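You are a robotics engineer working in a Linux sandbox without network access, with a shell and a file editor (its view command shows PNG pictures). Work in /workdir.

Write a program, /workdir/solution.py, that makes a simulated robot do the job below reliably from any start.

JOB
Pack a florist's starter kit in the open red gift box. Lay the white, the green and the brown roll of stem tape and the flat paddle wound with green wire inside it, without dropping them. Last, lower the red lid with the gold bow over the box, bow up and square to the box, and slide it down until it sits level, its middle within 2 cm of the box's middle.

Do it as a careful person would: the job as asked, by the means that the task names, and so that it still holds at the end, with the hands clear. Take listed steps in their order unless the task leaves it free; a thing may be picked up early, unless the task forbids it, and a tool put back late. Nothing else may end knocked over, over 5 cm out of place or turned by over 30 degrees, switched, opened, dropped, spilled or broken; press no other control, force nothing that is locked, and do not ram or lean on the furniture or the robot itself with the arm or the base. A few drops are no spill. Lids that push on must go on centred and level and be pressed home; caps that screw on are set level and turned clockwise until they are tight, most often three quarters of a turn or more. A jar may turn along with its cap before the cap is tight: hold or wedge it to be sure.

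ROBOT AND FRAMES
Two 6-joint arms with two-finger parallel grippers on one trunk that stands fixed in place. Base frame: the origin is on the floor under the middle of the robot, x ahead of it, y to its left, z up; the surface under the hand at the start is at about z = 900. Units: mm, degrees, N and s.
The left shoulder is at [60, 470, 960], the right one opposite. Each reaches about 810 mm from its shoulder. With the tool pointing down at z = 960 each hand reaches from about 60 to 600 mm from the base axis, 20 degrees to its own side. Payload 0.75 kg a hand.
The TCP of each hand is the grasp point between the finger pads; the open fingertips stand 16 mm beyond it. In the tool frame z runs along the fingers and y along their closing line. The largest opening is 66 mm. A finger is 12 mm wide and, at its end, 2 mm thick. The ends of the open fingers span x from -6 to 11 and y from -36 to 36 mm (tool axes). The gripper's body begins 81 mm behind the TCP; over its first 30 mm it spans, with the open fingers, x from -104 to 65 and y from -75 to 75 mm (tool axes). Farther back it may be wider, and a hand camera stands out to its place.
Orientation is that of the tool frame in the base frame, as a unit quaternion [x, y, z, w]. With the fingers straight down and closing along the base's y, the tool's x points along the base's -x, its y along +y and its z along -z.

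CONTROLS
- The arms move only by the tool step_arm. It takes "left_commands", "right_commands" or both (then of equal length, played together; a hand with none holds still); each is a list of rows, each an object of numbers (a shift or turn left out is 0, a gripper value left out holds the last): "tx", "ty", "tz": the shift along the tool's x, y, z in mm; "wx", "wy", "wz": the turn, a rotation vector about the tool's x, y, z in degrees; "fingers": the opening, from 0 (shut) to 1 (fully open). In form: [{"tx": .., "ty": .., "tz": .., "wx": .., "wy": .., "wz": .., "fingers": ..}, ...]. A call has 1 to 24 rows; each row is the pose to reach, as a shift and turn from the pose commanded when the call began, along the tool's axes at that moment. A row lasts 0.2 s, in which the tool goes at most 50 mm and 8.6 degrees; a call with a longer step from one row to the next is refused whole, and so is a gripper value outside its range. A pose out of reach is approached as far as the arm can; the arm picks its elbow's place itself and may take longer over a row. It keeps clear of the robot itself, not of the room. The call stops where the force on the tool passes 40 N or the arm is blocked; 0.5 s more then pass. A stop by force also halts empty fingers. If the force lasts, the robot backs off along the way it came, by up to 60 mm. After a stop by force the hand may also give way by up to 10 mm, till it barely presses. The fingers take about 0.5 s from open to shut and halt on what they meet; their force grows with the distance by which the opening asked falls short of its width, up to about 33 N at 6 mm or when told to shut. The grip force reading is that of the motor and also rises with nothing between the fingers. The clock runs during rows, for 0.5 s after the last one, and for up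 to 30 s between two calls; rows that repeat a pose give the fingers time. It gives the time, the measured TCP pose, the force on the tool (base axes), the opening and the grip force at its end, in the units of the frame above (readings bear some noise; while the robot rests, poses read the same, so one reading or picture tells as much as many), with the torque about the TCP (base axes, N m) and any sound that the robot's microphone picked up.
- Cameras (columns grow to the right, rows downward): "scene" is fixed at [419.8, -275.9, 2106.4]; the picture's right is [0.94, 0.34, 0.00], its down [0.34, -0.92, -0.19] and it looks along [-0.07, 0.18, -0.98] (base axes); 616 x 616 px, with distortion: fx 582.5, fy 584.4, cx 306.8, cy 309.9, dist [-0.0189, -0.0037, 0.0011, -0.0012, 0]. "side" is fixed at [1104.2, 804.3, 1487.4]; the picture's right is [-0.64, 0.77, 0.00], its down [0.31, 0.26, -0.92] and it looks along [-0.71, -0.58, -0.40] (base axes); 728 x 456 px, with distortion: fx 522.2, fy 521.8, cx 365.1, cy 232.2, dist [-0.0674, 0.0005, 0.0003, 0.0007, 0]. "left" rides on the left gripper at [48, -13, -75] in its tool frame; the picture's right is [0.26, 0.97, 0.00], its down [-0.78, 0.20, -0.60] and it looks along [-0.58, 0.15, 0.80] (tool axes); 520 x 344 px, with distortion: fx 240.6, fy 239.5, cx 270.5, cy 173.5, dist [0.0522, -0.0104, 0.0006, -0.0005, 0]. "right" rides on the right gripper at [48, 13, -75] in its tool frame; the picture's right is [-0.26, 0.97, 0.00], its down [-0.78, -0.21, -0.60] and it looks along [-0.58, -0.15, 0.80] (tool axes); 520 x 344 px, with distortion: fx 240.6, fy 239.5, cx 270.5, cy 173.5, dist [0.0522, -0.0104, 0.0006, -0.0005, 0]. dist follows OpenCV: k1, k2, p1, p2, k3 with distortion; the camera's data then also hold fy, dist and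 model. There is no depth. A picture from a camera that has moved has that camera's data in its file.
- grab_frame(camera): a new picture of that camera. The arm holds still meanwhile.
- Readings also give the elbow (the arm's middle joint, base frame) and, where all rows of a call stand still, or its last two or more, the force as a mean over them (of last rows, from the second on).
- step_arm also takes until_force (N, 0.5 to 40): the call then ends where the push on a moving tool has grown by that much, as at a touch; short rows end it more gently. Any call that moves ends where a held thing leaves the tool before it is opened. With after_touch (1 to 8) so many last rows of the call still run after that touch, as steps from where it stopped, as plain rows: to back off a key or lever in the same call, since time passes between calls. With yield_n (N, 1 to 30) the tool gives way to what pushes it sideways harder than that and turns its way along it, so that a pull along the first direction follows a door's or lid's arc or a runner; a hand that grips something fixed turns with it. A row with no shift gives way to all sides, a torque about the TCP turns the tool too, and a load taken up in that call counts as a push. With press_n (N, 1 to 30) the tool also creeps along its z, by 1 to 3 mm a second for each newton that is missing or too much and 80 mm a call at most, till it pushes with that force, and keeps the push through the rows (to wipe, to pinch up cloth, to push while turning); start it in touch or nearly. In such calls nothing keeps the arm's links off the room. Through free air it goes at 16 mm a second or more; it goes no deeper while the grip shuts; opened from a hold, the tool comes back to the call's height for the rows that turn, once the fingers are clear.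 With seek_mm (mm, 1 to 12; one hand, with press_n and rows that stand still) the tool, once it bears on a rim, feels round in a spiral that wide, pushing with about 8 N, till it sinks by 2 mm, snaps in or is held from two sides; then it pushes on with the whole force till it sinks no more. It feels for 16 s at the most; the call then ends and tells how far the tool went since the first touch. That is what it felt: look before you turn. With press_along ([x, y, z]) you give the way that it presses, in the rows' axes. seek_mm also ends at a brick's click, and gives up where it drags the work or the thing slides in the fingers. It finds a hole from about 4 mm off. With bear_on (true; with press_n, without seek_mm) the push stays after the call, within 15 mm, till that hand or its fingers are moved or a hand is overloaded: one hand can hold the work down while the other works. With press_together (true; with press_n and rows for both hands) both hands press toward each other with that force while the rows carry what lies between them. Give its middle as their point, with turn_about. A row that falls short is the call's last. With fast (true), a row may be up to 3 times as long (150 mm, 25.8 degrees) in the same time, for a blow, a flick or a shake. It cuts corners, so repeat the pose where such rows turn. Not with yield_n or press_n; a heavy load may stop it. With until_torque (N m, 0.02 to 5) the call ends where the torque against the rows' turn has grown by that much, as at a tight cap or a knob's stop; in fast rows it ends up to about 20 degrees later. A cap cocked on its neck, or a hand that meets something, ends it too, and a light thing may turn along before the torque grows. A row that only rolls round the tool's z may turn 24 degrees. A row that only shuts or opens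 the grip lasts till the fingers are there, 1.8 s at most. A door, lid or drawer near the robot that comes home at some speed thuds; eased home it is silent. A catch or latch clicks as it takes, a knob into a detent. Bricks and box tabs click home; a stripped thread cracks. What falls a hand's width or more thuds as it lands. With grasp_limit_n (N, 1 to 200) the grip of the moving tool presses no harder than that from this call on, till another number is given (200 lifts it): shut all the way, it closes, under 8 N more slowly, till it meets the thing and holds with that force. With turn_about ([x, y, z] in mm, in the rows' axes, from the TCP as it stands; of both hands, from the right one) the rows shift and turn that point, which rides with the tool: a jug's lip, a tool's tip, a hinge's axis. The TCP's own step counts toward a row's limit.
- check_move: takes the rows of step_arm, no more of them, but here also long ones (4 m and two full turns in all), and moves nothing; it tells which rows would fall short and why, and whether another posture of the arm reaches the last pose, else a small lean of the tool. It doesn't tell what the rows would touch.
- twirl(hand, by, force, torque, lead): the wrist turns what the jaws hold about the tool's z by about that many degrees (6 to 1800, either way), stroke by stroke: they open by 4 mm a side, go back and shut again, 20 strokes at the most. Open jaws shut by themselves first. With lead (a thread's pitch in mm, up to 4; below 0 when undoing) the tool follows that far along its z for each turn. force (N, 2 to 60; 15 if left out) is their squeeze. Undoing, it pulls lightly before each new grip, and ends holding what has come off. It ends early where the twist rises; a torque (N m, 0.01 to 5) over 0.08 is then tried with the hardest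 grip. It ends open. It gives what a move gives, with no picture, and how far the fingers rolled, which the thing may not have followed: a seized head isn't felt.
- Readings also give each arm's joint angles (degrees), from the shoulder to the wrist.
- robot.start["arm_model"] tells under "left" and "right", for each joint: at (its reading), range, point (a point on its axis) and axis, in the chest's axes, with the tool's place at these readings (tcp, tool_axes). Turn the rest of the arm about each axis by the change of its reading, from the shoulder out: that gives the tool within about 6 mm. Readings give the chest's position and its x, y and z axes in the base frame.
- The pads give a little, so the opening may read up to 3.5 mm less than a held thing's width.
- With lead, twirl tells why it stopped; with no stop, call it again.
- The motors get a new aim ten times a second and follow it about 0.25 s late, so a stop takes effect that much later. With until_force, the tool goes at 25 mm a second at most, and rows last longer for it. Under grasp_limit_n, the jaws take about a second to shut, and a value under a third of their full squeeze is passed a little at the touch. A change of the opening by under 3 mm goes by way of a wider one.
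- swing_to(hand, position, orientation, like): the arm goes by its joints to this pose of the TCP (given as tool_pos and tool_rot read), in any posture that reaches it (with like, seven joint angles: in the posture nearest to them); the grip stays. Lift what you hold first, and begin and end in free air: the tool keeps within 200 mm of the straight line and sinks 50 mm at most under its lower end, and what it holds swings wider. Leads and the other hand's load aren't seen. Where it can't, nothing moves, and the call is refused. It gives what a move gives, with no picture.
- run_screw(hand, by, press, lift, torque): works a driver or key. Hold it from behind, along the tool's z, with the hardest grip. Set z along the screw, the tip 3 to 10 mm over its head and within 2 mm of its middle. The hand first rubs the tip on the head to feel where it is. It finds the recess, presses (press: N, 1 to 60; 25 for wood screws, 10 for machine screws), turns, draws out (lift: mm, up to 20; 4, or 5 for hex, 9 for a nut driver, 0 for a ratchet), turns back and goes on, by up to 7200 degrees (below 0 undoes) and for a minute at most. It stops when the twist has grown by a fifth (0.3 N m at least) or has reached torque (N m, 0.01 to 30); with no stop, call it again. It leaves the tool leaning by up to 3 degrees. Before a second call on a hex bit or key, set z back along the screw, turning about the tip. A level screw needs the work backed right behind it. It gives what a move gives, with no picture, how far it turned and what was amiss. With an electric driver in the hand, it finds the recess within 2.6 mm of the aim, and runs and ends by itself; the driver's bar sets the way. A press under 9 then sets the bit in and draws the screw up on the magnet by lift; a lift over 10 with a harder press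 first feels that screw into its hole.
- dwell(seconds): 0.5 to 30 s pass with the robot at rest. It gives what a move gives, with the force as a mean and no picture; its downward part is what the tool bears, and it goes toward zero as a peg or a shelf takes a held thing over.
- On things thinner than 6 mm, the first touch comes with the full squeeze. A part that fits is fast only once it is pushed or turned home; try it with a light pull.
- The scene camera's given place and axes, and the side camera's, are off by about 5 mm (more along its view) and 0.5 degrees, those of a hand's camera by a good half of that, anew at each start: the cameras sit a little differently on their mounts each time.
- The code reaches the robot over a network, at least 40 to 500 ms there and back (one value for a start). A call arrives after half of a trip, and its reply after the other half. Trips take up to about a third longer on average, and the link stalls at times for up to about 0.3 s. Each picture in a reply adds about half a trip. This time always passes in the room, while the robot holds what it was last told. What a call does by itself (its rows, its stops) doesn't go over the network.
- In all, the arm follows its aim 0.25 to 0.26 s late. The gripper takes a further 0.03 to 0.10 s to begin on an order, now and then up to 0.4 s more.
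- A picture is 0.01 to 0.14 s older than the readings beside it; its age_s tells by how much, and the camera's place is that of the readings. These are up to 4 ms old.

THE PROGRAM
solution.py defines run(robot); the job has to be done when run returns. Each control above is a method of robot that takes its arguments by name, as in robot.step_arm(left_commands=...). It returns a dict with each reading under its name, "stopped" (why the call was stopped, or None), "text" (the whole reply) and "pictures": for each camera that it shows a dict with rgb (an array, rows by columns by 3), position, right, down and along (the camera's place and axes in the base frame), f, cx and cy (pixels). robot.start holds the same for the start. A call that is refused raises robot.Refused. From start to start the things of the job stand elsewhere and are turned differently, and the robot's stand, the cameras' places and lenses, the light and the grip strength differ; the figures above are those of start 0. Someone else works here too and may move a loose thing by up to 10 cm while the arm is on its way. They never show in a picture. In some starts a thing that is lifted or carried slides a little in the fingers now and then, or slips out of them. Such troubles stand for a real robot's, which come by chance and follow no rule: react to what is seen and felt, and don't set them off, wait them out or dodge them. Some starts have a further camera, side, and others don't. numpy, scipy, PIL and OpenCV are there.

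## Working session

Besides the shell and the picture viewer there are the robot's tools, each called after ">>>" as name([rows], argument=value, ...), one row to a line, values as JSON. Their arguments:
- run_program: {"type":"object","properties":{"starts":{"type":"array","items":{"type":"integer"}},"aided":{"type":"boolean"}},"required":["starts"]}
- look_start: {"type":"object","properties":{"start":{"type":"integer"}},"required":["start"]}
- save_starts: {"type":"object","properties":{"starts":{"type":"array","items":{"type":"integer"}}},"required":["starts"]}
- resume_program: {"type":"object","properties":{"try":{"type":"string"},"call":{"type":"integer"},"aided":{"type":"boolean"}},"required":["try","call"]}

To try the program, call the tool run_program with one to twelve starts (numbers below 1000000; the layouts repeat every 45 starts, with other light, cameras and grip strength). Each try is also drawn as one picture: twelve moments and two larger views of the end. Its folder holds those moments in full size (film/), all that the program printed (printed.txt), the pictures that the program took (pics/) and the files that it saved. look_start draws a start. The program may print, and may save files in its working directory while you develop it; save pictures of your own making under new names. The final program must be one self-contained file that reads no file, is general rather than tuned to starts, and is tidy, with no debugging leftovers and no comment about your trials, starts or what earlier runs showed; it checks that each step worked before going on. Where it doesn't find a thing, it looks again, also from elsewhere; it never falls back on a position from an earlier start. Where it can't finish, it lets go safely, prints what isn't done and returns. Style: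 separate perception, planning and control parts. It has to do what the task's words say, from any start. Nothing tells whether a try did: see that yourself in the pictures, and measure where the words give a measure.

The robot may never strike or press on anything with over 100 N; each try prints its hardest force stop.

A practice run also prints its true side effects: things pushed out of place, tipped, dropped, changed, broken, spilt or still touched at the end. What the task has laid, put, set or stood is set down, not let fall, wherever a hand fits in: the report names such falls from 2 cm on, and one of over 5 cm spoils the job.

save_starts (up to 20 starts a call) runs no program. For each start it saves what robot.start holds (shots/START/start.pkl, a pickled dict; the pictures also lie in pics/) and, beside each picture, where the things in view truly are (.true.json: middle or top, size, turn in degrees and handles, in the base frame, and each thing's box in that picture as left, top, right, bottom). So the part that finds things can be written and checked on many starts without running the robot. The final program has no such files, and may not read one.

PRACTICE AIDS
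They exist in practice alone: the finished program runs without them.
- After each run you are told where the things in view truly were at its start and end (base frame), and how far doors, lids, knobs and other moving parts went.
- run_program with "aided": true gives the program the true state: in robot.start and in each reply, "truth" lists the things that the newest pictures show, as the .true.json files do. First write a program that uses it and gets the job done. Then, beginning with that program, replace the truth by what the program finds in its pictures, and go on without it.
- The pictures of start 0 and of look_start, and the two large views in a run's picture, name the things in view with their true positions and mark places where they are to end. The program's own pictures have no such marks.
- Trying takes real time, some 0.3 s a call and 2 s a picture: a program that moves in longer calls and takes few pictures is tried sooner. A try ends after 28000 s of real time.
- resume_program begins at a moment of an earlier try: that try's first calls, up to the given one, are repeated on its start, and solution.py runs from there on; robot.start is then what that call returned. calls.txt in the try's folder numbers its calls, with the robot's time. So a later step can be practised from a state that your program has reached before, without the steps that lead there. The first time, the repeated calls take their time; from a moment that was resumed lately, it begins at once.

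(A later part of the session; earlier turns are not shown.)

```bash
cd /workdir; cat src/0_head.py src/1_geometry.py src/2_shapes.py src/3_kinematics.py
```

```text
"""Packs three rolls of stem tape and a paddle of wire in the red gift box and puts the lid on.

Perception fits the outlines of simple shapes to the pictures. Planning picks the arm, the grip and
the place for each thing. Control moves the arms. The job checks each step and recovers from setbacks.
"""

import itertools
from collections import Counter
from contextlib import suppress
from dataclasses import dataclass

import cv2
import numpy as np
from scipy.linalg import block_diag
from scipy.spatial import ConvexHull
from scipy.spatial.transform import Rotation

# ======================================================================================
# Geometry (mm and degrees, in the robot's base frame unless told otherwise)
# ======================================================================================

UP = np.array([0.0, 0.0, 1.0])


def turn(vector):
    """Rotation matrix of a rotation vector in degrees."""
    return cv2.Rodrigues(np.radians(np.asarray(vector, float)))[0]


def turn_vector(matrix):
    return Rotation.from_matrix(matrix).as_rotvec(degrees=True)


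def wrap(angle, period=360.0):
    return (angle + period / 2) % period - period / 2


def heading(vectors):
    return np.degrees(np.arctan2(vectors[..., 1], vectors[..., 0]))


def direction(angles):
    """Level unit vectors with these headings."""
    angles = np.radians(angles)
    return np.stack([np.cos(angles), np.sin(angles), 0 * angles], axis=-1)


def length(vector):
    return float(np.linalg.norm(vector))


def unit(vectors):
    return vectors / np.maximum(np.linalg.norm(vectors, axis=-1, keepdims=True), 1e-9)


def doubt(shift, angle):
    """The covariance of a pose from the spreads of its shift and turn (one number or three each)."""
    return np.diag(np.maximum(np.r_[np.ones(3) * shift, np.ones(3) * angle], 1e-3) ** 2)


class Pose:
    """A rigid placement: origin p and axes R (as columns). It may also hold an array of them."""

    def __init__(self, p=(0, 0, 0), R=np.eye(3)):
        self.p = np.asarray(p, float)
        self.R = np.asarray(R, float)

    @staticmethod
    def level(x, y, z, yaw=0.0):
        return Pose((x, y, z), turn((0, 0, yaw)))

    @staticmethod
    def array(poses):
        return Pose([pose.p for pose in poses], [pose.R for pose in poses])

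    def __getitem__(self, index):
        return Pose(self.p[index], self.R[index])

    def __matmul__(self, other):
        return Pose(self.p + (self.R @ other.p[..., None])[..., 0], self.R @ other.R)

    def inverse(self):
        return Pose(-self.R.T @ self.p, self.R.T)

    def apply(self, points):
        turned = np.asarray(points, float) @ np.swapaxes(self.R, -1, -2)
        return turned + (self.p if self.p.ndim == 1 else self.p[..., None, :])

    def local(self, points):
        return (np.asarray(points, float) - self.p) @ self.R

    def shifted(self, shift):
        return Pose(self.p + shift, self.R)

    def nudged(self, step):
        """Shifted by step[:3] and turned about its own origin by step[3:], in outer axes."""
        return Pose(self.p + step[:3], turn(step[3:]) @ self.R)

    def step_to(self, other):
        return np.r_[other.p - self.p, turn_vector(other.R @ self.R.T)]

    def way_to(self, other, pace, turning=5.0):
        """Poses on the straight way to another, no more than pace and turning apart."""
        step = self.step_to(other)
        count = int(max(length(step[:3]) / pace, length(step[3:]) / turning)) + 1
        return [self.nudged(step * (k + 1) / count) for k in range(count)]

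    @property
    def yaw(self):
        return heading(self.R[..., 0])

    @property
    def tilt(self):
        return float(np.degrees(np.arccos(np.clip(self.R[2, 2], -1, 1))))


class Solid:
    """A convex piece of one material."""

    def __init__(self, corners, material):
        self.corners = np.asarray(corners, float)
        self.material = material
        hull = ConvexHull(self.corners)
        self.planes = np.unique(hull.equations.round(6), axis=0)
        self.facets = hull.equations
        self.sides = np.array([(i, j) for i, row in enumerate(hull.neighbors) for j in row if i < j])
        self.edges = self.corners[[np.intersect1d(*hull.simplices[pair]) for pair in self.sides]]

    def outline(self, eye):
        """The edges that bound it as seen from eye."""
        facing = self.facets[:, :3] @ eye + self.facets[:, 3] > 0
        return self.edges[facing[self.sides[:, 0]] != facing[self.sides[:, 1]]]

    def entry(self, eye, rays):
        """How far along each ray from eye it begins (inf where the ray misses)."""
        height = self.planes[:, :3] @ eye + self.planes[:, 3]
        rate = rays @ self.planes[:, :3].T
        rate[np.abs(rate) < 1e-9] = 1e-9
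        reach = -height / rate
        near = np.where(rate < 0, reach, -np.inf).max(axis=1)
        far = np.where(rate > 0, reach, np.inf).min(axis=1)
        return np.where((near < far) & (near > 0), near, np.inf)

    def gap(self, points):
        """Roughly how far the points are outside it (below zero: inside)."""
        return (points @ self.planes[:, :3].T + self.planes[:, 3]).max(axis=-1)


def dotted(corners, spacing):
    """Points along the closed line through the corners."""
    return np.concatenate([np.linspace(a, b, int(length(b - a) / spacing) + 1, endpoint=False)
                           for a, b in zip(corners, np.roll(corners, -1, axis=0))])


def block(xs, ys, zs, material, rounding=0.0):
    corners = np.array(list(itertools.product(xs, ys, zs)), float)
    if rounding:
        outward = np.sign(corners - corners.mean(axis=0))
        ways = unit(np.array(list(itertools.product((0, 1), repeat=3))[1:], float))
        corners = np.concatenate([corners + rounding * outward * (way - 1) for way in ways])
    return Solid(corners, material)


def disc(radius, zs, material, sides=24):
    angles = np.arange(sides) * 2 * np.pi / sides
    radius = radius / np.sqrt(np.cos(np.pi / sides))
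    return Solid([(radius * np.cos(a), radius * np.sin(a), z) for a in angles for z in zs], material)


def both(half):
    return (-half, half)


class Frame:
    """A pose that may ride on another frame and may carry solids."""

    def __init__(self, pose, parent=None, solids=()):
        self.pose, self.parent, self.solids = pose, parent, solids

    @property
    def world(self):
        return self.parent.world @ self.pose if self.parent else self.pose

    def rides_on(self, other):
        return self is other or (self.parent is not None and self.parent.rides_on(other))

    def attach(self, parent):
        """Ride on another frame (None: on none) from now on, without moving."""
        world = self.world
        self.parent, self.pose = parent, parent.world.inverse() @ world if parent else world

    def corners(self):
        return self.world.apply(np.concatenate([solid.corners for solid in self.solids]))

    def gap(self, points, above=-np.inf, most=15.0):
        """How far the points are from those of its solids that stand higher than above, up to most."""
        pose, corners = self.world, self.corners()
        gaps = np.full(points.shape[:-1], most)
        near = np.all((points > corners.min(axis=0) - most) & (points < corners.max(axis=0) + most), axis=-1)
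        local = pose.local(points[near])
        for solid in self.solids:
            if pose.apply(solid.corners)[:, 2].max() > above:
                gaps[near] = np.minimum(gaps[near], solid.gap(local))
        return gaps


# ======================================================================================
# Shapes of the things and of the hand. A thing's origin is the middle of its foot.
# ======================================================================================

TABLE_Z = 900.0
ROLL_RADIUS, ROLL_HEIGHT, CORE_RADIUS = 33.0, 13.0, 12.6
PADDLE_HEIGHT, PADDLE_WIDTH = 18.3, 49.0
BOX_HALF, BOX_INNER_HALF, BOX_HEIGHT, BOX_FLOOR = 80.1, 77.5, 72.1, 3.5
LID_HALF, LID_HEIGHT, LID_DEPTH, KNOT_HEIGHT, BOW_SKEW = 84.35, 30.8, 26.0, 52.5, 8.0
FINGER_REACH, FULL_OPENING = 16.0, 66.0

COLOURS = {
    "table": (172, 138, 104), "red": (186, 70, 60), "gold": (206, 168, 85),
    "lining": (184, 169, 153), "white": (230, 218, 200), "green": (92, 116, 71),
    "brown": (116, 88, 66), "core": (176, 146, 110), "hole": (64, 49, 35),
    "wire": (49, 90, 43), "wood": (192, 156, 105), "finger": (60, 58, 58),
}


def roll_shape(colour):
    return [disc(ROLL_RADIUS, (0, ROLL_HEIGHT), colour),
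            disc(CORE_RADIUS + 2, (ROLL_HEIGHT, ROLL_HEIGHT + 0.05), "core", 16),
            disc(CORE_RADIUS, (ROLL_HEIGHT, ROLL_HEIGHT + 0.1), "hole", 16)]


def paddle_shape():
    return [block(both(41.8), both(PADDLE_WIDTH / 2), (0, PADDLE_HEIGHT), "wire", rounding=5.7),
            block((41.8, 59.8), both(20), (8, 11), "wood"),
            block((-59.8, -41.8), both(20), (8, 11), "wood")]


def box_shape():
    solids = [block(both(BOX_INNER_HALF), both(BOX_INNER_HALF), (0, BOX_FLOOR), "lining")]
    for inner, outer, material in ((BOX_HALF - 0.6, BOX_HALF, "red"),
                                   (BOX_INNER_HALF, BOX_HALF - 0.6, "lining")):
        for side in (-1, 1):
            across = (side * inner, side * outer)
            solids.append(block(across, both(outer), (0, BOX_HEIGHT), material))
            solids.append(block(both(outer), across, (0, BOX_HEIGHT), material))
    return solids


def lid_shape():
    """The ribbon runs along y, the loops of the bow nearly along x."""
    top, skin = LID_HEIGHT, 0.4
    solids = [block(both(LID_HALF), both(LID_HALF), (0, top), "red", rounding=2.9),
              block(both(9), both(LID_HALF + skin), (top, top + skin), "gold"),
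              block(both(8), both(9), (top, KNOT_HEIGHT), "gold", rounding=4.5)]
    angles = np.arange(12) * np.pi / 6
    for side in (-1, 1):
        solids.append(block(both(9), (side * LID_HALF, side * (LID_HALF + skin)), (0, top), "gold"))
        loop = [(side * (23.3 + 23 * np.cos(a)), y, top + 10.5 + 10.1 * np.sin(a) + 2.3 * np.cos(a))
                for a in angles for y in both(9)]
        solids.append(Solid(Pose.level(0, 0, 0, BOW_SKEW).apply(loop), "gold"))
    return solids


def finger_shape(side):
    """In the tool's axes, with the pad at y = 0."""
    blade = [(x, y, FINGER_REACH) for x in (-1.8, 8.3) for y in (-0.1, 0.3)]
    blade += [(x, y, -40) for x, y in ((19.7, 24), (17.7, 4), (-20.8, 4.8), (-15, 24))]
    root = [(x, y, z) for x, z in ((19, -32), (24, -40), (24, -52), (19, -66), (-22, -40), (-30, -66))
            for y in (3, 29)]
    return [Solid(np.array(corners) * (1, side, 1), material)
            for corners, material in ((blade, "finger"), (root, "arm"))]


def gripper_shape():
    """The rail, the block ahead of it, the camera's stalk and the wrist, in the tool's axes."""
    return [block((-22, 34), both(77), (-111, -80), "arm"),
            block((-104, 0), both(25), (-130, -80), "arm"),
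            block((0, 65), both(30), (-115, -76), "arm"),
            block((-30, 50), both(32), (-215, -111), "arm")]


def link_shape(reach):
    return [block((-70, 40), both(36), (-35, reach + 30), "arm")]


# ======================================================================================
# Kinematics: six joints (waist, shoulder, elbow, forearm roll, wrist bend, tool roll)
# ======================================================================================

class Linkage:
    """One arm's joints. With all angles zero it points straight up, the tool's axes as the base's."""

    AXES = np.eye(3)[[2, 1, 1, 2, 1, 2]]

    def __init__(self, start, side):
        model = start["arm_model"][side]
        points = np.array(model["point"]) + start["chest position"]
        self.shoulder = points[1]
        self.upper, self.fore = length(points[3] - points[1]), length(points[5] - points[3])
        self.hand = length(np.array(model["tcp"]) - model["point"][5])

    def chain(self, joints):
        """The pose of the tool, and a point and the direction of each joint's axis."""
        pose, points, axes = Pose(self.shoulder), [], []
        for angle, axis, link in zip(joints, self.AXES, (0, self.upper, self.fore, 0, self.hand, 0)):
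            points.append(pose.p)
            axes.append(pose.R @ axis)
            pose = pose @ Pose(R=turn(angle * axis)) @ Pose((0, 0, link))
        return pose, np.array(points), np.array(axes)

    def wrist(self, tool):
        return tool.p - self.hand * tool.R[..., 2] - self.shoulder

    def stretch(self, tool):
        """Distance from the shoulder to the wrist."""
        return np.linalg.norm(self.wrist(tool), axis=-1)

    def joints(self, tool):
        """Joint angles with the elbow up and the wrist bent downward."""
        wrist, span = self.wrist(tool), self.stretch(tool)
        cosine = (span ** 2 - self.upper ** 2 - self.fore ** 2) / (2 * self.upper * self.fore)
        elbow = np.arccos(np.clip(cosine, -1, 1))
        shoulder = (np.arccos(wrist[..., 2] / span)
                    - np.arctan2(self.fore * np.sin(elbow), self.upper + self.fore * np.cos(elbow)))
        waist, pitch = heading(wrist), np.asarray(shoulder + elbow)[..., None]
        along, across = direction(waist) * np.sin(pitch) + UP * np.cos(pitch), direction(waist + 90)
        m = np.stack([np.cross(across, along), across, along], axis=-2) @ tool.R
        bend = np.degrees(np.arccos(np.clip(m[..., 2, 2], -1, 1)))
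        return np.stack([waist, np.degrees(shoulder), np.degrees(elbow),
                         heading(m[..., 2]), bend, heading(m[..., 2, :] * (-1, 1, 1))], axis=-1)

    def swing(self, first, last):
        """Poses on a swing by the joints, but turned about the wrist so that a level load stays level."""
        start, sweep = self.joints(first), self.joints(last) - self.joints(first)
        count = int(np.abs(sweep / (3, 3, 6, 6, 6, 6)).max()) + 1
        for share in np.arange(1, count + 1) / count:
            tool = self.chain(start + share * sweep)[0]
            upward = tool.R @ ((1 - share) * first.R[2] + share * last.R[2])
            axes = Rotation.align_vectors(UP, upward)[0].as_matrix() @ tool.R
            yield Pose(tool.p + self.hand * (axes - tool.R)[:, 2], axes)


class Calibration:
    """Learns from the hand's pictures how the true hand differs from the readings.

    Its values are the joints' offsets, their sag, a tool offset and a base offset."""

    SPREADS = np.r_[1.2, 1.5, 1.5, 2, 2, 3, 0.8, 0.8, 0.4, 1, 1, 1, 0.3, 0.3, 0.3, 6, 6, 4, 0.4, 0.4, 0.4]
    SCATTER = doubt(0.8, 0.25)

    def __init__(self, linkage):
        self.linkage = linkage
        self.values = np.zeros(len(self.SPREADS))
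        self.covariance = np.diag(self.SPREADS ** 2)

    def slopes(self, reading):
        _, points, axes = self.linkage.chain(self.linkage.joints(reading))
        joints = np.vstack([np.radians(np.cross(axes, reading.p - points)).T, axes.T])
        levers = ((reading.p - points) * np.cross(UP, axes)).sum(axis=1)
        sag = joints[:, [1, 2, 4]] * levers[[1, 2, 4]] / (500, 500, 200)
        return np.c_[joints, sag, block_diag(reading.R, reading.R), np.eye(6)]

    def true(self, reading):
        return reading.nudged(self.slopes(reading) @ self.values)

    def reading_for(self, pose):
        reading = pose
        for _ in range(3):
            reading = reading.nudged(self.true(reading).step_to(pose))
        return reading

    def doubt(self, reading):
        slopes = self.slopes(reading)
        return slopes @ self.covariance @ slopes.T + self.SCATTER

    def learn(self, reading, seen, doubt_left):
        before = self.doubt(reading)
        gain = self.covariance @ self.slopes(reading).T @ np.linalg.inv(before)
        self.values = self.values + gain @ self.true(reading).step_to(seen)
        self.covariance = self.covariance - gain @ (before - doubt_left) @ gain.T


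class ArmModel:
    """Where an arm, its hand, fingers and camera truly are, as far as that is known."""

    def __init__(self, start, side):
        self.side = side
        self.linkage = Linkage(start, side)
        self.calibration = Calibration(self.linkage)
        self.hand = Frame(Pose(), solids=gripper_shape())
        self.fingers = [Frame(Pose(), self.hand, finger_shape(sign)) for sign in (-1, 1)]
        self.links = [Frame(Pose(), solids=link_shape(r)) for r in (self.linkage.upper, self.linkage.fore)]
        self.camera, self.camera_doubt = None, doubt(3, 0.3)
        self.correction = Pose()
        self.read(start)

    def read(self, reply):
        value = {key[len(self.side) + 1:]: reply[key] for key in reply if key.startswith(self.side + "_")}
        self.reading = Pose(value["tool_pos"], Rotation.from_quat(value["tool_rot"]).as_matrix())
        self.joint_readings = list(value["joint angles"])
        self.opening, self.force = value["gripper_width"], np.array(value["force"])
        self.joints = self.linkage.joints(self.reading)
        self.hand.pose = self.calibration.true(self.reading) @ self.correction
        for sign, finger in zip((-1, 1), self.fingers):
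            finger.pose = Pose((0, sign * self.opening / 2, 0))
        points = self.linkage.chain(self.joints)[1]
        for link, point, pitch in zip(self.links, points[1:], np.cumsum(self.joints[1:3])):
            link.pose = Pose(point, turn(self.joints[0] * UP) @ turn((0, pitch, 0)))

    def learn(self, doubt_left):
        """Takes the hand's pose, as just fitted to a picture, for the true one."""
        self.calibration.learn(self.reading, self.hand.pose, doubt_left)
        self.correction = self.calibration.true(self.reading).inverse() @ self.hand.pose

    def reading_for(self, pose):
        return self.calibration.reading_for(pose @ self.correction.inverse())

    def stretch(self, pose):
        return self.linkage.stretch(self.reading_for(pose))

    def outward(self, point):
        return heading(point - self.linkage.shoulder)
```

```bash
cd /workdir; cat src/4_perception.py src/5_locate.py
```

```text
# ======================================================================================
# Perception: the outlines of the shapes are fitted to colour steps in the pictures
# ======================================================================================

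def tone(rgb):
    """Colour as log ratios and (less trusted) log brightness: steps in it hardly depend on light."""
    r, g, b = np.moveaxis(np.log(np.asarray(rgb, np.float32) + 12), -1, 0)
    return np.stack([0.2 * (r + g + b), r - g, g - b], axis=-1)


MATERIALS = list(COLOURS) + ["arm"]
TONES = tone(list(COLOURS.values()) + [COLOURS["finger"]])


class Picture:
    """One picture and its camera, a frame with axes right, down and along."""

    def __init__(self, data, camera=None):
        self.rgb = np.asarray(data["rgb"], np.float32)
        self.tone = tone(cv2.GaussianBlur(self.rgb, (0, 0), 0.6))
        self.size = np.array(self.rgb.shape[1::-1])
        self.focal = np.array([data["f"], data.get("fy", data["f"])], float)
        self.centre = np.array([data["cx"], data["cy"]], float)
        self.dist = np.asarray(data.get("dist", np.zeros(5)), float)
        self.camera = camera or Frame(self.given_pose(data))

    @staticmethod
    def given_pose(data):
        u, _, v = np.linalg.svd(np.array([data["right"], data["down"], data["along"]], float).T)
        return Pose(data["position"], u @ v)

    def project(self, points):
        """Pixels of points; those far outside the view get a pixel outside the picture."""
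        q = self.camera.world.local(points)
        x, y = np.moveaxis(q[..., :2] / np.maximum(q[..., 2:], 1e-3), -1, 0)
        r2 = np.minimum(x * x + y * y, 3.0)
        k1, k2, p1, p2, k3 = self.dist
        gain = 1 + r2 * (k1 + r2 * (k2 + r2 * k3))
        bent = np.stack([x * gain + 2 * p1 * x * y + p2 * (r2 + 2 * x * x),
                         y * gain + 2 * p2 * x * y + p1 * (r2 + 2 * y * y)], axis=-1)
        return np.where((r2 < 3.0)[..., None], bent * self.focal + self.centre, -1e4)

    def rays(self, pixels):
        flat = (np.asarray(pixels, float).reshape(-1, 1, 2) - self.centre) / self.focal
        flat = cv2.undistortPoints(flat, np.eye(3), self.dist)[:, 0]
        return unit(np.c_[flat, np.ones(len(flat))]) @ self.camera.world.R.T

    def on_level(self, pixels, z):
        eye, rays = self.camera.world.p, self.rays(pixels)
        return eye + rays * ((z - eye[2]) / rays[:, 2])[:, None]

    def holds(self, pixels, margin=3):
        return np.all((pixels >= margin) & (pixels <= self.size - 1 - margin), axis=-1)


def lookup(image, pixels):
    pixels = np.ascontiguousarray(pixels, np.float32)
    return cv2.remap(image, pixels, None, cv2.INTER_LINEAR, borderMode=cv2.BORDER_REPLICATE)


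def cast(eye, rays, bodies):
    """Distance, material and body (-1: the table) that each ray meets first."""
    depth = np.full(len(rays), np.inf)
    material, owner = np.zeros(len(rays), int), np.full(len(rays), -1)
    for index, body in enumerate(bodies):
        pose = body.world
        local_eye, local_rays = pose.local(eye), rays @ pose.R
        for solid in body.solids:
            entry = solid.entry(local_eye, local_rays)
            nearer = entry < depth
            depth[nearer], owner[nearer] = entry[nearer], index
            material[nearer] = MATERIALS.index(solid.material)
    return depth, material, owner


class Outline:
    """Points on the visible edges of the tracked bodies, and the colour step due at each."""

    SPACING, FAINT, ANY_EDGE = 3.0, 0.07, 0.45

    def __init__(self, picture, tracked, bodies):
        self.picture = picture
        eye = picture.camera.world.p
        parts = [self.edge_points(body, eye) for body in tracked]
        points, tangents = (np.concatenate([part[i] for part in parts]) for i in (0, 1))
        owner = np.concatenate([np.full(len(part[0]), i) for i, part in enumerate(parts)])
        pixels = picture.project(points)
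        keep = picture.holds(pixels, 5)
        points, tangents, owner, pixels = points[keep], tangents[keep], owner[keep], pixels[keep]
        along = unit(picture.project(points + 0.1 * tangents) - pixels)
        normals = along[:, ::-1] * (1, -1)
        keep, steps = self.visible_steps(points, pixels, normals, tracked, bodies)
        self.points, self.owner, self.pixels = points[keep], owner[keep], pixels[keep]
        self.normals, self.steps = normals[keep], steps[keep]

    def edge_points(self, body, eye):
        pose = body.world
        edges = pose.apply(np.concatenate([solid.outline(pose.local(eye)) for solid in body.solids]))
        spans = edges[:, 1] - edges[:, 0]
        sights = edges.mean(axis=1) - eye
        seen = np.linalg.norm(np.cross(spans, sights), axis=1) / (sights ** 2).sum(axis=1)
        counts = np.minimum(np.round(seen * self.picture.focal[0] / self.SPACING), 80).astype(int)
        edge = np.repeat(np.arange(len(edges)), counts)
        share = (np.arange(len(edge)) - (np.cumsum(counts) - counts)[edge] + 0.5) / counts[edge]
        return edges[edge, 0] + spans[edge] * share[:, None], unit(spans[edge])

    def visible_steps(self, points, pixels, normals, tracked, bodies):
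        count, eye = len(points), self.picture.camera.world.p
        if not count:
            return np.zeros(0, bool), np.zeros((0, 3))
        probes = np.concatenate([pixels + shift * normals for shift in (0, -1.5, 1.5, -5, 5)])
        depth, material, owner = (a.reshape(5, count) for a in cast(eye, self.picture.rays(probes), bodies))
        distance = np.linalg.norm(points - eye, axis=1)
        steps = TONES[material[2]] - TONES[material[1]]
        foreign = np.array([body not in tracked for body in bodies] + [False])[owner]
        masked = (material == MATERIALS.index("arm")) | (foreign & (material == MATERIALS.index("finger")))
        hidden = (depth[0] < distance - 3) | (masked & (depth < distance + 40)).any(axis=0)
        hidden |= (np.maximum(depth[1], depth[2]) < distance - 3)
        return ~hidden & (np.linalg.norm(steps, axis=1) > 0.1), steps

    def likeness(self, found):
        """How well found colour steps (points by tries by 3) agree with those due, from 0 to 1."""
        due = np.linalg.norm(self.steps, axis=1)[:, None]
        part = np.maximum(np.einsum("ntc,nc->nt", found, self.steps) / due, 0)
        agreement = part ** 2 / ((found ** 2).sum(axis=2) + 1e-4)
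        return agreement * np.tanh(part / (0.3 * due + 0.06))

    def search(self, reach):
        """Offset along each normal to the best edge within reach, and its likeness.

        Glare and shade change colours, so a clear edge of another colour also counts in part."""
        offsets = np.arange(-reach - 3.5, reach + 3.6, 0.5)
        lines = self.pixels[:, None] + offsets[:, None] * self.normals[:, None]
        sideways = self.normals[:, None, ::-1] * (1, -1)
        tones, rgb = (np.array([lookup(image, lines + k * sideways) for k in (-1.5, 0, 1.5)])
                      for image in (self.picture.tone, self.picture.rgb))
        steps, rgb = (tones[:, :, 6:] - tones[:, :, :-6]).mean(axis=0), rgb.mean(axis=0)
        across, along = ((step ** 2).sum(axis=2) for step in (steps, (tones[2] - tones[0])[:, 3:-3]))
        any_edge = (across - 2 * along) / (across + 2 * along + self.FAINT ** 2)
        likeness = np.maximum(self.likeness(steps), self.ANY_EDGE * any_edge)[:, 4:-4]
        contrast = np.linalg.norm(rgb[:, 4:] - rgb[:, :-4], axis=2)[:, 4:-4]
        before, at, after = contrast[:, :-2], contrast[:, 1:-1], contrast[:, 2:]
        offsets = offsets[7:-7]
        merit = likeness * ((at >= before) & (at >= after)) * (1 - 0.4 * (offsets / reach) ** 2)
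        best = np.arange(len(merit)), merit.argmax(axis=1)
        fine = 0.25 * (after - before)[best] / np.maximum((2 * at - before - after)[best], 1e-3)
        return offsets[best[1]] + np.clip(fine, -0.25, 0.25), likeness[best] * (merit[best] > 0)

    def best_shifts(self, reach, count=3):
        """The few shifts of the whole outline within reach that suit the picture best."""
        grid = np.arange(-reach, reach + 0.1, 2.0)
        shifts = np.stack(np.meshgrid(grid, grid), axis=-1).reshape(-1, 2)
        smooth = cv2.GaussianBlur(self.picture.tone, (0, 0), 1.2)
        spots = (self.pixels[:, None] + shifts).astype(np.float32)
        across = 3 * self.normals[:, None].astype(np.float32)
        score = self.likeness(lookup(smooth, spots + across) - lookup(smooth, spots - across)).mean(axis=0)
        peaks = score == cv2.dilate(score.reshape(len(grid), -1), np.ones((5, 5))).ravel()
        return shifts[np.argsort(-score * peaks)[:count]]

    def slopes(self, tracked, frames):
        """How far each point moves along its normal for a small step of each frame."""
        gradient = np.stack([((self.picture.project(self.points + 0.1 * axis) - self.pixels)
                              * self.normals).sum(axis=1) / 0.1 for axis in np.eye(3)], axis=1)
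        columns = []
        for frame in frames:
            rides = np.array([body.rides_on(frame) for body in tracked], float)[self.owner]
            sign = rides - self.picture.camera.rides_on(frame)
            axes = frame.parent.world.R if frame.parent else np.eye(3)
            moment = np.radians(np.cross(self.points - frame.world.p, gradient))
            columns.append(sign[:, None] * np.c_[gradient @ axes, moment @ axes])
        return np.hstack(columns)


@dataclass
class Fit:
    """Poses for some frames and the doubt left in them, with each body's matched and due edge points."""
    poses: dict
    doubt: dict
    matched: dict
    due: dict
    cost: float

    def share(self, *bodies):
        bodies = bodies or self.due
        return sum(self.matched[b] for b in bodies) / max(sum(self.due[b] for b in bodies), 1)

    def lacks(self, body):
        """Whether so few of a body's edges show that shade and glare can't be the reason."""
        return self.matched[body] < 0.48 * self.due[body] - 19

    @property
    def merit(self):
        return self.share() - 0.004 * self.cost

    def adopt(self):
        for frame, pose in self.poses.items():
            frame.pose = pose


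class Fitter:
    """Finds poses for some frames in which the tracked bodies' outlines suit the pictures."""

    NOISE = 1.5

    def __init__(self, pictures, tracked, bodies, doubts):
        self.pictures, self.tracked, self.bodies = pictures, list(tracked), list(bodies)
        self.frames = list(doubts)
        self.priors = [frame.pose for frame in self.frames]
        self.stiffness = np.linalg.inv(block_diag(*doubts.values()))

    def offset(self):
        return np.concatenate([prior.step_to(f.pose) for prior, f in zip(self.priors, self.frames)])

    def outlines(self):
        found = (Outline(picture, self.tracked, self.bodies) for picture in self.pictures)
        return [outline for outline in found if len(outline.points)]

    def solve(self, slopes, offsets, weights, scale):
        """Moves the frames by one robust least-squares step."""
        step, offset = np.zeros(slopes.shape[1]), self.offset()
        for width in (3 * scale, 2 * scale, scale, scale):
            robust = weights / (1 + ((offsets - slopes @ step) / width) ** 2) ** 2 / self.NOISE ** 2
            normal = slopes.T @ (slopes * robust[:, None]) + self.stiffness
            step = np.linalg.solve(normal, slopes.T @ (robust * offsets) - self.stiffness @ offset)
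        for frame, part in zip(self.frames, step.reshape(-1, 6)):
            frame.pose = frame.pose.nudged(part)
        return step, normal

    def refine(self, reaches):
        """A step for each reach in pixels. The frames are then put back till the fit is adopted."""
        matched, due = np.zeros((2, len(self.tracked)))
        normal = self.stiffness
        for reach in reaches:
            outlines = self.outlines()
            if not outlines:
                break
            slopes = np.vstack([o.slopes(self.tracked, self.frames) for o in outlines])
            offsets, weights = np.hstack([o.search(reach) for o in outlines])
            step, normal = self.solve(slopes, offsets, weights, 0.5 + reach / 3)
            owner = np.concatenate([o.owner for o in outlines])
            good = (np.abs(offsets - slopes @ step) < 1.5) & (weights > 0.3)
            matched, due = (np.bincount(owner, w, len(self.tracked)) for w in (good, None))
        left = np.linalg.inv(normal)
        fit = Fit({frame: frame.pose for frame in self.frames},
                  {frame: left[6 * i:6 * i + 6, 6 * i:6 * i + 6] for i, frame in enumerate(self.frames)},
                  dict(zip(self.tracked, matched)), dict(zip(self.tracked, due)),
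                  self.offset() @ self.stiffness @ self.offset())
        for frame, prior in zip(self.frames, self.priors):
            frame.pose = prior
        return fit

    def search(self, reach, reaches, leading=()):
        """Like refine, where the leading bodies (or all) may be many pixels off in the first picture."""
        leading = list(leading) or self.tracked
        outline = Outline(self.pictures[0], leading, self.bodies)
        fits = [self.refine(reaches)]
        if len(outline.points):
            slopes = outline.slopes(leading, self.frames)
            for shift in outline.best_shifts(reach):
                self.solve(slopes, outline.normals @ shift, np.full(len(slopes), 20 / len(slopes)), reach)
                fits.append(self.refine(reaches))
        return max(fits, key=lambda fit: fit.merit)


def edge_field(tones):
    """Strength and direction of the edges in a picture, as two maps (the angle is doubled)."""
    tones = cv2.GaussianBlur(np.float32(tones), (0, 0), 1.0)
    gx, gy = np.gradient(tones, axis=(0, 1))
    power = (gx ** 2 + gy ** 2).sum(axis=-1) + 0.02 ** 2
    return [np.nan_to_num(part.sum(axis=-1) / power) for part in (gx ** 2 - gy ** 2, 2 * gx * gy)]


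def correlate(image, kernel):
    return cv2.filter2D(np.float32(image), -1, np.float32(kernel), borderType=cv2.BORDER_CONSTANT)


class TopView:
    """A picture redrawn as seen from straight above."""

    CELL = 3.0
    CORNER = np.array([160.0, -640.0])
    SHAPE = (270, 427)

    def __init__(self, picture):
        self.picture = picture
        self.cells = self.CORNER + self.CELL * np.moveaxis(np.indices(self.SHAPE), 0, -1)
        middle = self.at_height(TABLE_Z)[40:200, 85:340]
        self.cast_of_light = np.nanmedian(middle, axis=(0, 1)) - TONES[0]

    def at_height(self, z):
        pixels = self.picture.project(np.dstack([self.cells, np.full(self.SHAPE, z)]))
        return np.where(self.picture.holds(pixels, 0)[..., None], lookup(self.picture.tone, pixels), np.nan)

    def resemblance(self, tones, material):
        width = 0.085 + 0.25 * length(TONES[material] - TONES[0])
        misfit = (tones - self.cast_of_light - TONES[material]) / (1.4, 1, 1) / width
        return np.nan_to_num(1 / (1 + (misfit ** 2).sum(axis=-1)))

    def stencil(self, solids, yaw):
        """The material in each cell of a shape seen from above."""
        half = int(max(length(c[:2]) for solid in solids for c in solid.corners) / self.CELL) + 4
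        stencil = np.zeros((2 * half + 1,) * 2, np.uint8)
        for solid in sorted(solids, key=lambda solid: solid.corners[:, 2].max()):
            corners = Pose.level(0, 0, 0, yaw).apply(solid.corners)[:, 1::-1] / self.CELL + half
            cv2.fillConvexPoly(stencil, cv2.convexHull(np.int32(16 * corners)),
                               MATERIALS.index(solid.material), shift=4)
        return stencil

    def likely_poses(self, solids, yaws, count=4):
        """The poses on the table at which a shape's colours and edges suit the picture best, with scores."""
        tones = self.at_height(TABLE_Z + np.median([solid.corners[:, 2].max() for solid in solids]))
        edges, scores = edge_field(tones), []
        colours = {m: self.resemblance(tones, m) for m in {MATERIALS.index(s.material) for s in solids}}
        for yaw in yaws:
            stencil = self.stencil(solids, yaw)
            parts = {m: (stencil == m) / np.sqrt((stencil == m).sum() + 1) for m in colours}
            colour = sum(correlate(colours[m], part) for m, part in parts.items()) / sum(parts.values()).sum()
            due = edge_field(TONES[stencil])
            edge = sum(map(correlate, edges, due)) / np.hypot(*due).sum()
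            scores.append(colour * np.maximum(edge, 0))
        best = np.max(scores, axis=0)
        peaks = best * (best == cv2.dilate(best, np.ones((11, 11))))
        spots = zip(*np.unravel_index(np.argsort(-peaks, axis=None)[:count], self.SHAPE))
        turns = np.argmax(scores, axis=0)
        return [(best[spot], Pose.level(*self.cells[spot], TABLE_Z, yaws[turns[spot]])) for spot in spots]

    def bare_table(self):
        """Cells of the table's colour, also where shaded or reddened by the light from the box."""
        misfit = self.at_height(TABLE_Z) - self.cast_of_light - TONES[0]
        misfit[..., 1] -= np.clip(misfit[..., 1], 0, 0.2)
        bare = np.uint8(((misfit / (0.43, 0.085, 0.085)) ** 2).sum(axis=-1) < 1)
        return cv2.morphologyEx(cv2.medianBlur(bare, 5), cv2.MORPH_OPEN, np.ones((5, 5))) > 0

    def table_top(self):
        """The hull of the bare cells that join the table's middle with no step in brightness."""
        brightness = cv2.GaussianBlur(self.at_height(TABLE_Z)[..., 0], (0, 0), 1.5)
        even = np.uint8(self.bare_table() & (np.hypot(*np.gradient(brightness)) < 0.015))
        labels = cv2.connectedComponents(cv2.morphologyEx(even, cv2.MORPH_OPEN, np.ones((5, 5))))[1]
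        cells = cv2.findNonZero(np.uint8(np.isin(labels, labels[80:180, 105:265]) & (labels > 0)))
        return cv2.fillConvexPoly(np.zeros_like(even), cv2.convexHull(cells), 1)

    def hidden_by(self, bodies):
        eye, hidden = self.picture.camera.world.p, np.zeros(self.SHAPE, np.uint8)
        for body in bodies:
            sights = body.corners() - eye
            shadow = eye + sights * (TABLE_Z - eye[2]) / sights[:, 2:]
            cells = (shadow[:, :2] - self.CORNER) / self.CELL
            cv2.fillConvexPoly(hidden, cv2.convexHull(np.int32(cells[:, ::-1].round())), 1)
        return cv2.dilate(hidden, np.ones((7, 7))) > 0
```

```bash
cd /workdir; cat src/6_world.py src/8_control.py
```

```text
class Table:
    """Where the table ends, and where things stand on it that aren't part of the job."""

    CLUTTER_HEIGHT = 85.0

    def __init__(self, view, bodies):
        top = view.table_top()
        clutter = np.uint8((top > 0) & ~view.bare_table() & ~view.hidden_by(bodies))
        clutter = cv2.morphologyEx(clutter, cv2.MORPH_OPEN, np.ones((6, 6)))
        self.to_clutter, self.to_edge = (TopView.CELL * cv2.distanceTransform(mask, cv2.DIST_L2, 5)
                                         for mask in (1 - clutter, top))

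    @staticmethod
    def cells(points):
        cells = np.rint((points[..., :2] - TopView.CORNER) / TopView.CELL)
        return tuple(np.moveaxis(np.clip(cells, 0, np.array(TopView.SHAPE) - 1).astype(int), -1, 0))

    def gap(self, points):
        """How far the points are from the clutter; zero for those under the table's top."""
        heights = points[..., 2] - TABLE_Z
        return np.maximum(self.to_clutter[self.cells(points)], heights - self.CLUTTER_HEIGHT) * (heights > 0)

    def inside(self, points):
        return self.to_edge[self.cells(points)]


class Thing(Frame):
    """A thing of the job. Period: the turn after which it looks the same (0: any). Height: of its main face."""

    def __init__(self, name, solids, period):
        super().__init__(Pose(), solids=solids)
        self.name, self.period, self.found = name, period, False
        self.height = solids[0].corners[:, 2].max()
        flat = self.corners() * (1, 1, 0)
        edge = dotted(flat[ConvexHull(flat[:, :2]).vertices], 10)
        self.foot = np.concatenate([edge * scale for scale in (1, 0.8, 0.55)])

    def yaws(self, step):
        return np.arange(0, self.period, step) if self.period else np.zeros(1)

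    def loose(self, shift, angle):
        """The doubt of a thing that may have slid and turned on what it rests on."""
        return doubt((shift, shift, 0), (0, 0, angle if self.period else 0))


class World:
    """Where the things are. The scene camera sets the frame, and the hands are calibrated to it.

    A held thing rides on the hand, and one that is where the job wants it rides on the box."""

    NEAR, FAR = (6, 4, 3, 3), (10, 6, 4, 3, 3)
    CLEAR_SHARE, LEAST_SHARE = 0.7, 0.45
    ASKEW = doubt(4, 8)

    def __init__(self, robot, arms):
        self.robot, self.arms = robot, arms
        self.box, self.lid = Thing("box", box_shape(), 90), Thing("lid", lid_shape(), 180)
        self.paddle = Thing("paddle", paddle_shape(), 180)
        self.kit = [Thing(c + " roll", roll_shape(c), 0) for c in ("white", "green", "brown")] + [self.paddle]
        self.things = [self.box, self.lid] + self.kit
        self.table = None
        pictures = robot.start["pictures"]
        self.scene_camera = Frame(Picture.given_pose(pictures["scene"]))
        for arm in arms:
            arm.camera = Frame(arm.reading.inverse() @ Picture.given_pose(pictures[arm.side]), arm.hand)

    def picture(self, arm=None):
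        name, camera = (arm.side, arm.camera) if arm else ("scene", self.scene_camera)
        return Picture(self.robot.grab_frame(camera=name)["pictures"][name], camera)

    def known(self):
        return [thing for thing in self.things if thing.found]

    def apart_from(self, thing):
        return [other for other in self.known() if not other.rides_on(thing)]

    def bodies(self):
        """All that may hide something."""
        return self.known() + [part for arm in self.arms for part in [arm.hand] + arm.fingers + arm.links]

    def in_place(self, thing):
        """Whether a thing lies in the box under its rim, or the lid sits on it level, square and down."""
        if thing is self.box or not self.box.found:
            return False
        if thing is self.lid:
            seat = self.box.world.inverse() @ thing.world
            return (length(seat.p[:2]) < 20 and abs(wrap(seat.yaw, 90)) < 10 and seat.tilt < 3.5
                    and seat.p[2] < BOX_HEIGHT - LID_DEPTH + 7)
        corners = self.box.world.local(thing.corners())
        return np.abs(corners[:, :2]).max() < BOX_INNER_HALF + 8 and corners[:, 2].max() < BOX_HEIGHT

    def register(self, thing):
        thing.attach(self.box if self.in_place(thing) else None)

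    def rested(self, thing, pose, eye):
        """The pose slid up the line of sight till the thing is clear of the table and the others."""
        sight = (eye - pose.p) / (eye - pose.p)[2]
        lowest = max(TABLE_Z - pose.apply(thing.foot)[:, 2].min(), 0)
        shifts = (lowest + np.arange(0, 100, 0.5))[:, None] * sight
        points = pose.apply(0.8 * thing.foot) + shifts[:, None] + 0.1 * UP
        blocked = np.zeros(len(shifts), bool)
        for other in self.apart_from(thing):
            blocked |= (other.gap(points) < 0).any(axis=1)
        return pose.shifted(shifts[blocked.argmin()])

    def guesses(self, thing, view, askew):
        """Poses in which the thing may lie, each with its doubt and a score; askew: also leaning ones."""
        eye, level = view.picture.camera.world.p, thing.loose(5, 8)
        for score, pose in view.likely_poses(thing.solids, thing.yaws(10)):
            if score < (0.1 if askew else 0.33):
                continue
            yield self.rested(thing, pose, eye), level, score
            if askew and thing is not self.box:
                for axis, tilt in itertools.product(direction(np.arange(0, 360, 45)), (22, 45)):
                    leaning = pose.nudged(np.r_[0, 0, 0, axis * tilt])
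                    yield self.rested(thing, leaning, eye), level + self.ASKEW, score - 0.08

    def contradicted(self, thing, view):
        """Whether the hues where a thing should show rather suit what would be seen without it."""
        picture, bodies = view.picture, self.bodies()
        pixels = picture.project(thing.world.apply(0.85 * thing.foot + thing.height * UP))
        hues = (lookup(picture.tone, pixels[None])[0] - view.cast_of_light)[:, 1:]
        due = [TONES[cast(picture.camera.world.p, picture.rays(pixels), some)[1], 1:]
               for some in (bodies, [body for body in bodies if body is not thing])]
        with_it, without_it = np.linalg.norm(hues - due, axis=-1)
        return np.median(with_it - without_it) > 0.08

    def find(self, thing, view, askew):
        """Looks for a thing all over a picture, and tells whether it was there."""
        before, yaw = (thing.parent, thing.pose, thing.found), thing.world.yaw
        thing.parent, thing.found, best, most = None, True, None, 0.85
        for thing.pose, spread, score in self.guesses(thing, view, askew):
            if not self.contradicted(thing, view):
                fit = Fitter([view.picture], [thing], self.bodies(), {thing: spread}).refine(self.NEAR)
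                if fit.due[thing] >= 20 and score + fit.share() > most:
                    best, most = fit, score + fit.share()
        if best is None:
            thing.parent, thing.pose, thing.found = before
            return False
        best.adopt()
        if thing is self.box:
            thing.pose = Pose.level(*thing.pose.p[:2], TABLE_Z, yaw + wrap(thing.pose.yaw - yaw, thing.period))
        self.register(thing)
        return True

    def find_missing(self, view):
        if not self.box.found:
            self.find(self.box, view, True)
        for askew, thing in itertools.product((False, True), self.kit + [self.lid]):
            if not thing.found:
                self.find(thing, view, askew)

    def still_there(self, thing, picture):
        """Whether a thing shows about where it is known to be, or is hidden there."""
        group = [other for other in self.known() if other.rides_on(thing)]
        fit = Fitter([picture], group, self.bodies(), {thing: thing.loose(4, 4)}).refine(self.NEAR)
        if fit.share() > 0.65 and not thing.parent:
            fit.adopt()
        return fit.share() > 0.65 or sum(fit.due.values()) < 40

    def covered(self, thing):
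        """Whether it is no wonder that a thing doesn't show: it is packed, or is the box under the lid."""
        if thing is self.box:
            return self.lid.found and length((self.lid.world.p - thing.pose.p)[:2]) < 130
        return thing in self.kit and thing.parent is self.box

    def survey(self):
        """Looks for the missing things in a picture of the scene camera, and checks on all."""
        picture = self.picture()
        view = TopView(picture)
        if self.box.found and not self.still_there(self.box, picture):
            self.find(self.box, view, True)
        self.find_missing(view)
        for thing in self.known():
            if self.still_there(thing, picture) or any(self.find(thing, view, askew) for askew in (False, True)):
                self.register(thing)
            else:
                thing.found = self.covered(thing)
        if self.table is None and self.known():
            doubts = {thing: thing.loose(30, 10) for thing in self.known()}
            doubts[self.scene_camera] = doubt((5, 5, 9), 0.5)
            Fitter([picture], self.known(), self.bodies(), doubts).refine(self.NEAR).adopt()
        self.table = Table(view, self.bodies())

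    def check_camera(self, arm, picture):
        """Fits the camera's place on the hand to the fingers."""
        fit = Fitter([picture], arm.fingers, self.bodies(), {arm.camera: arm.camera_doubt}).search(14, self.FAR)
        if fit.share() > self.LEAST_SHARE:
            fit.adopt()
            arm.camera_doubt = fit.doubt[arm.camera] + doubt(0.1, 0.02)

    def look(self, arm, doubts, with_scene=False):
        """Fits the hand, and the things in doubt, to a picture from the hand; more widely if need be."""
        pictures = [self.picture(arm)] + ([self.picture()] if with_scene else [])
        holding = any(thing.parent is arm.hand for thing in self.things)
        if not holding:
            self.check_camera(arm, pictures[0])
        hand = {arm.hand: arm.calibration.doubt(arm.reading)}
        wide = {thing: 9 * spread + self.ASKEW * (thing is not self.box) for thing, spread in doubts.items()}
        fitter = Fitter(pictures, self.known(), self.bodies(), {**hand, **doubts})
        fit = fitter.refine(self.FAR)
        if min(fit.share(), fit.share(*doubts)) < self.CLEAR_SHARE:
            fit = fitter.search(16, self.FAR)
        if fit.share(*doubts) < self.CLEAR_SHARE:
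            fitter = Fitter(pictures, self.known(), self.bodies(), {**hand, **wide})
            other = fitter.search(44, (16,) + self.FAR, list(doubts)[:1])
            if other.share(*doubts) > max(fit.share(*doubts) + (0.25 if holding else 0.12), 0.6):
                fit = other
        if fit.share(*doubts) > self.LEAST_SHARE:
            fit.adopt()
            arm.learn(fit.doubt[arm.hand])
        return fit


# ======================================================================================
# Control: moves of one arm. All poses are those of the true hand.
# ======================================================================================

class Trouble(Exception):
    """A step didn't go as it should."""


class Arm(ArmModel):
    """Friction holds each joint back, the shoulder the more the farther it reaches, so commands lead."""

    LEADS = np.array([[-0.13, -0.37, -0.92, -0.11, -0.38, -0.15],     # while the angle falls
                      [0.14, 0.52, 0.10, 0.14, 0.15, 0.12]])          # while it rises
    SHOULDER_LEADS_PER_MM = (-0.0044, -0.0015)
    STILL = 0.1
    ROWS, ROW_SHIFT, ROW_TURN = 24, 48.0, 8.3
    ROW_KEYS = ("tx", "ty", "tz", "wx", "wy", "wz")

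    def __init__(self, robot, side):
        super().__init__(robot.start, side)
        self.robot = robot
        self.command = self.reading
        self.parked = False

    def call(self, control, command, **arguments):
        """Runs one of the robot's controls, and raises Trouble where the arm doesn't get to the command."""
        self.parked = False
        try:
            reply = control(**arguments)
        except self.robot.Refused as refusal:
            raise Trouble(f"a move of the {self.side} arm was refused: {refusal}") from refusal
        self.read(reply)
        self.command = command
        if reply["stopped"] or "out of reach" in reply["text"]:
            self.command = self.reading
            raise Trouble(f"the {self.side} arm stopped short: {reply['stopped'] or 'out of reach'}")

    def send(self, commands, opening=None):
        """Plays the commanded poses as rows."""
        steps = [self.command.inverse() @ command for command in commands]
        grip = {} if opening is None else {"fingers": min(opening / FULL_OPENING, 1.0)}
        rows = [dict(zip(self.ROW_KEYS, np.r_[step.p, turn_vector(step.R)].tolist()), **grip) for step in steps]
        self.call(self.robot.step_arm, commands[-1], **{self.side + "_commands": rows})

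    def lead(self, reading, rising):
        lever = length((reading.p - 100 * reading.R[:, 2] - self.linkage.shoulder)[:2])
        lead = np.choose(rising.astype(int), self.LEADS)
        lead[1] += lever * self.SHOULDER_LEADS_PER_MM[int(rising[1])]
        return lead

    def follow(self, poses, opening=None):
        """Takes the hand through the poses, a row each."""
        commands, joints = [self.command], self.joints
        lead = wrap(self.linkage.joints(self.command) - joints)
        for pose in poses:
            reading = self.reading_for(pose)
            if self.linkage.stretch(reading) > STRETCH_LIMIT + 10:
                raise Trouble(f"the way is out of the {self.side} arm's reach")
            aim = self.linkage.joints(reading)
            moving = np.abs(aim - joints) > self.STILL
            lead = np.where(moving, self.lead(reading, aim > joints), lead)
            joints = np.where(moving, aim, joints)
            commands += commands[-1].way_to(self.linkage.chain(aim + lead)[0], self.ROW_SHIFT, self.ROW_TURN)
        for first in range(1, len(commands), self.ROWS):
            self.send(commands[first:first + self.ROWS], opening)

    def move(self, goal, pace):
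        """Straight to the goal, by about pace a row. Gives the shift that is still missing."""
        self.follow(self.hand.pose.way_to(goal, pace))
        return goal.p - self.hand.pose.p

    def rise(self, height):
        self.move(raised(self, self.hand.pose, height), 8)

    def set_opening(self, opening):
        self.send([self.command] * 2, opening)

    def travel(self, goal, height=EMPTY_TRAVEL_Z, opening=None):
        """Up to the height, across, and down to the goal."""
        first, last = (raised(self, pose, max(height - pose.p[2], 0)) for pose in (self.hand.pose, goal))
        across = [pose.shifted(UP * max(height - pose.p[2], 0)) for pose in self.linkage.swing(first, last)]
        self.follow(self.hand.pose.way_to(first, 20) + [first] + across + last.way_to(goal, 20), opening)

    def park(self):
        """Out of the way. The last swing names the pose outright, so the command is known afterwards."""
        if self.parked:
            return
        home = tool_pose(self.linkage.shoulder + (220, 0, 200), 0, 0)
        self.travel(home)
        self.call(self.robot.swing_to, home, hand=self.side, position=home.p.tolist(),
                  orientation=Rotation.from_matrix(home.R).as_quat().tolist(), like=self.joint_readings)
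        self.parked = True
```

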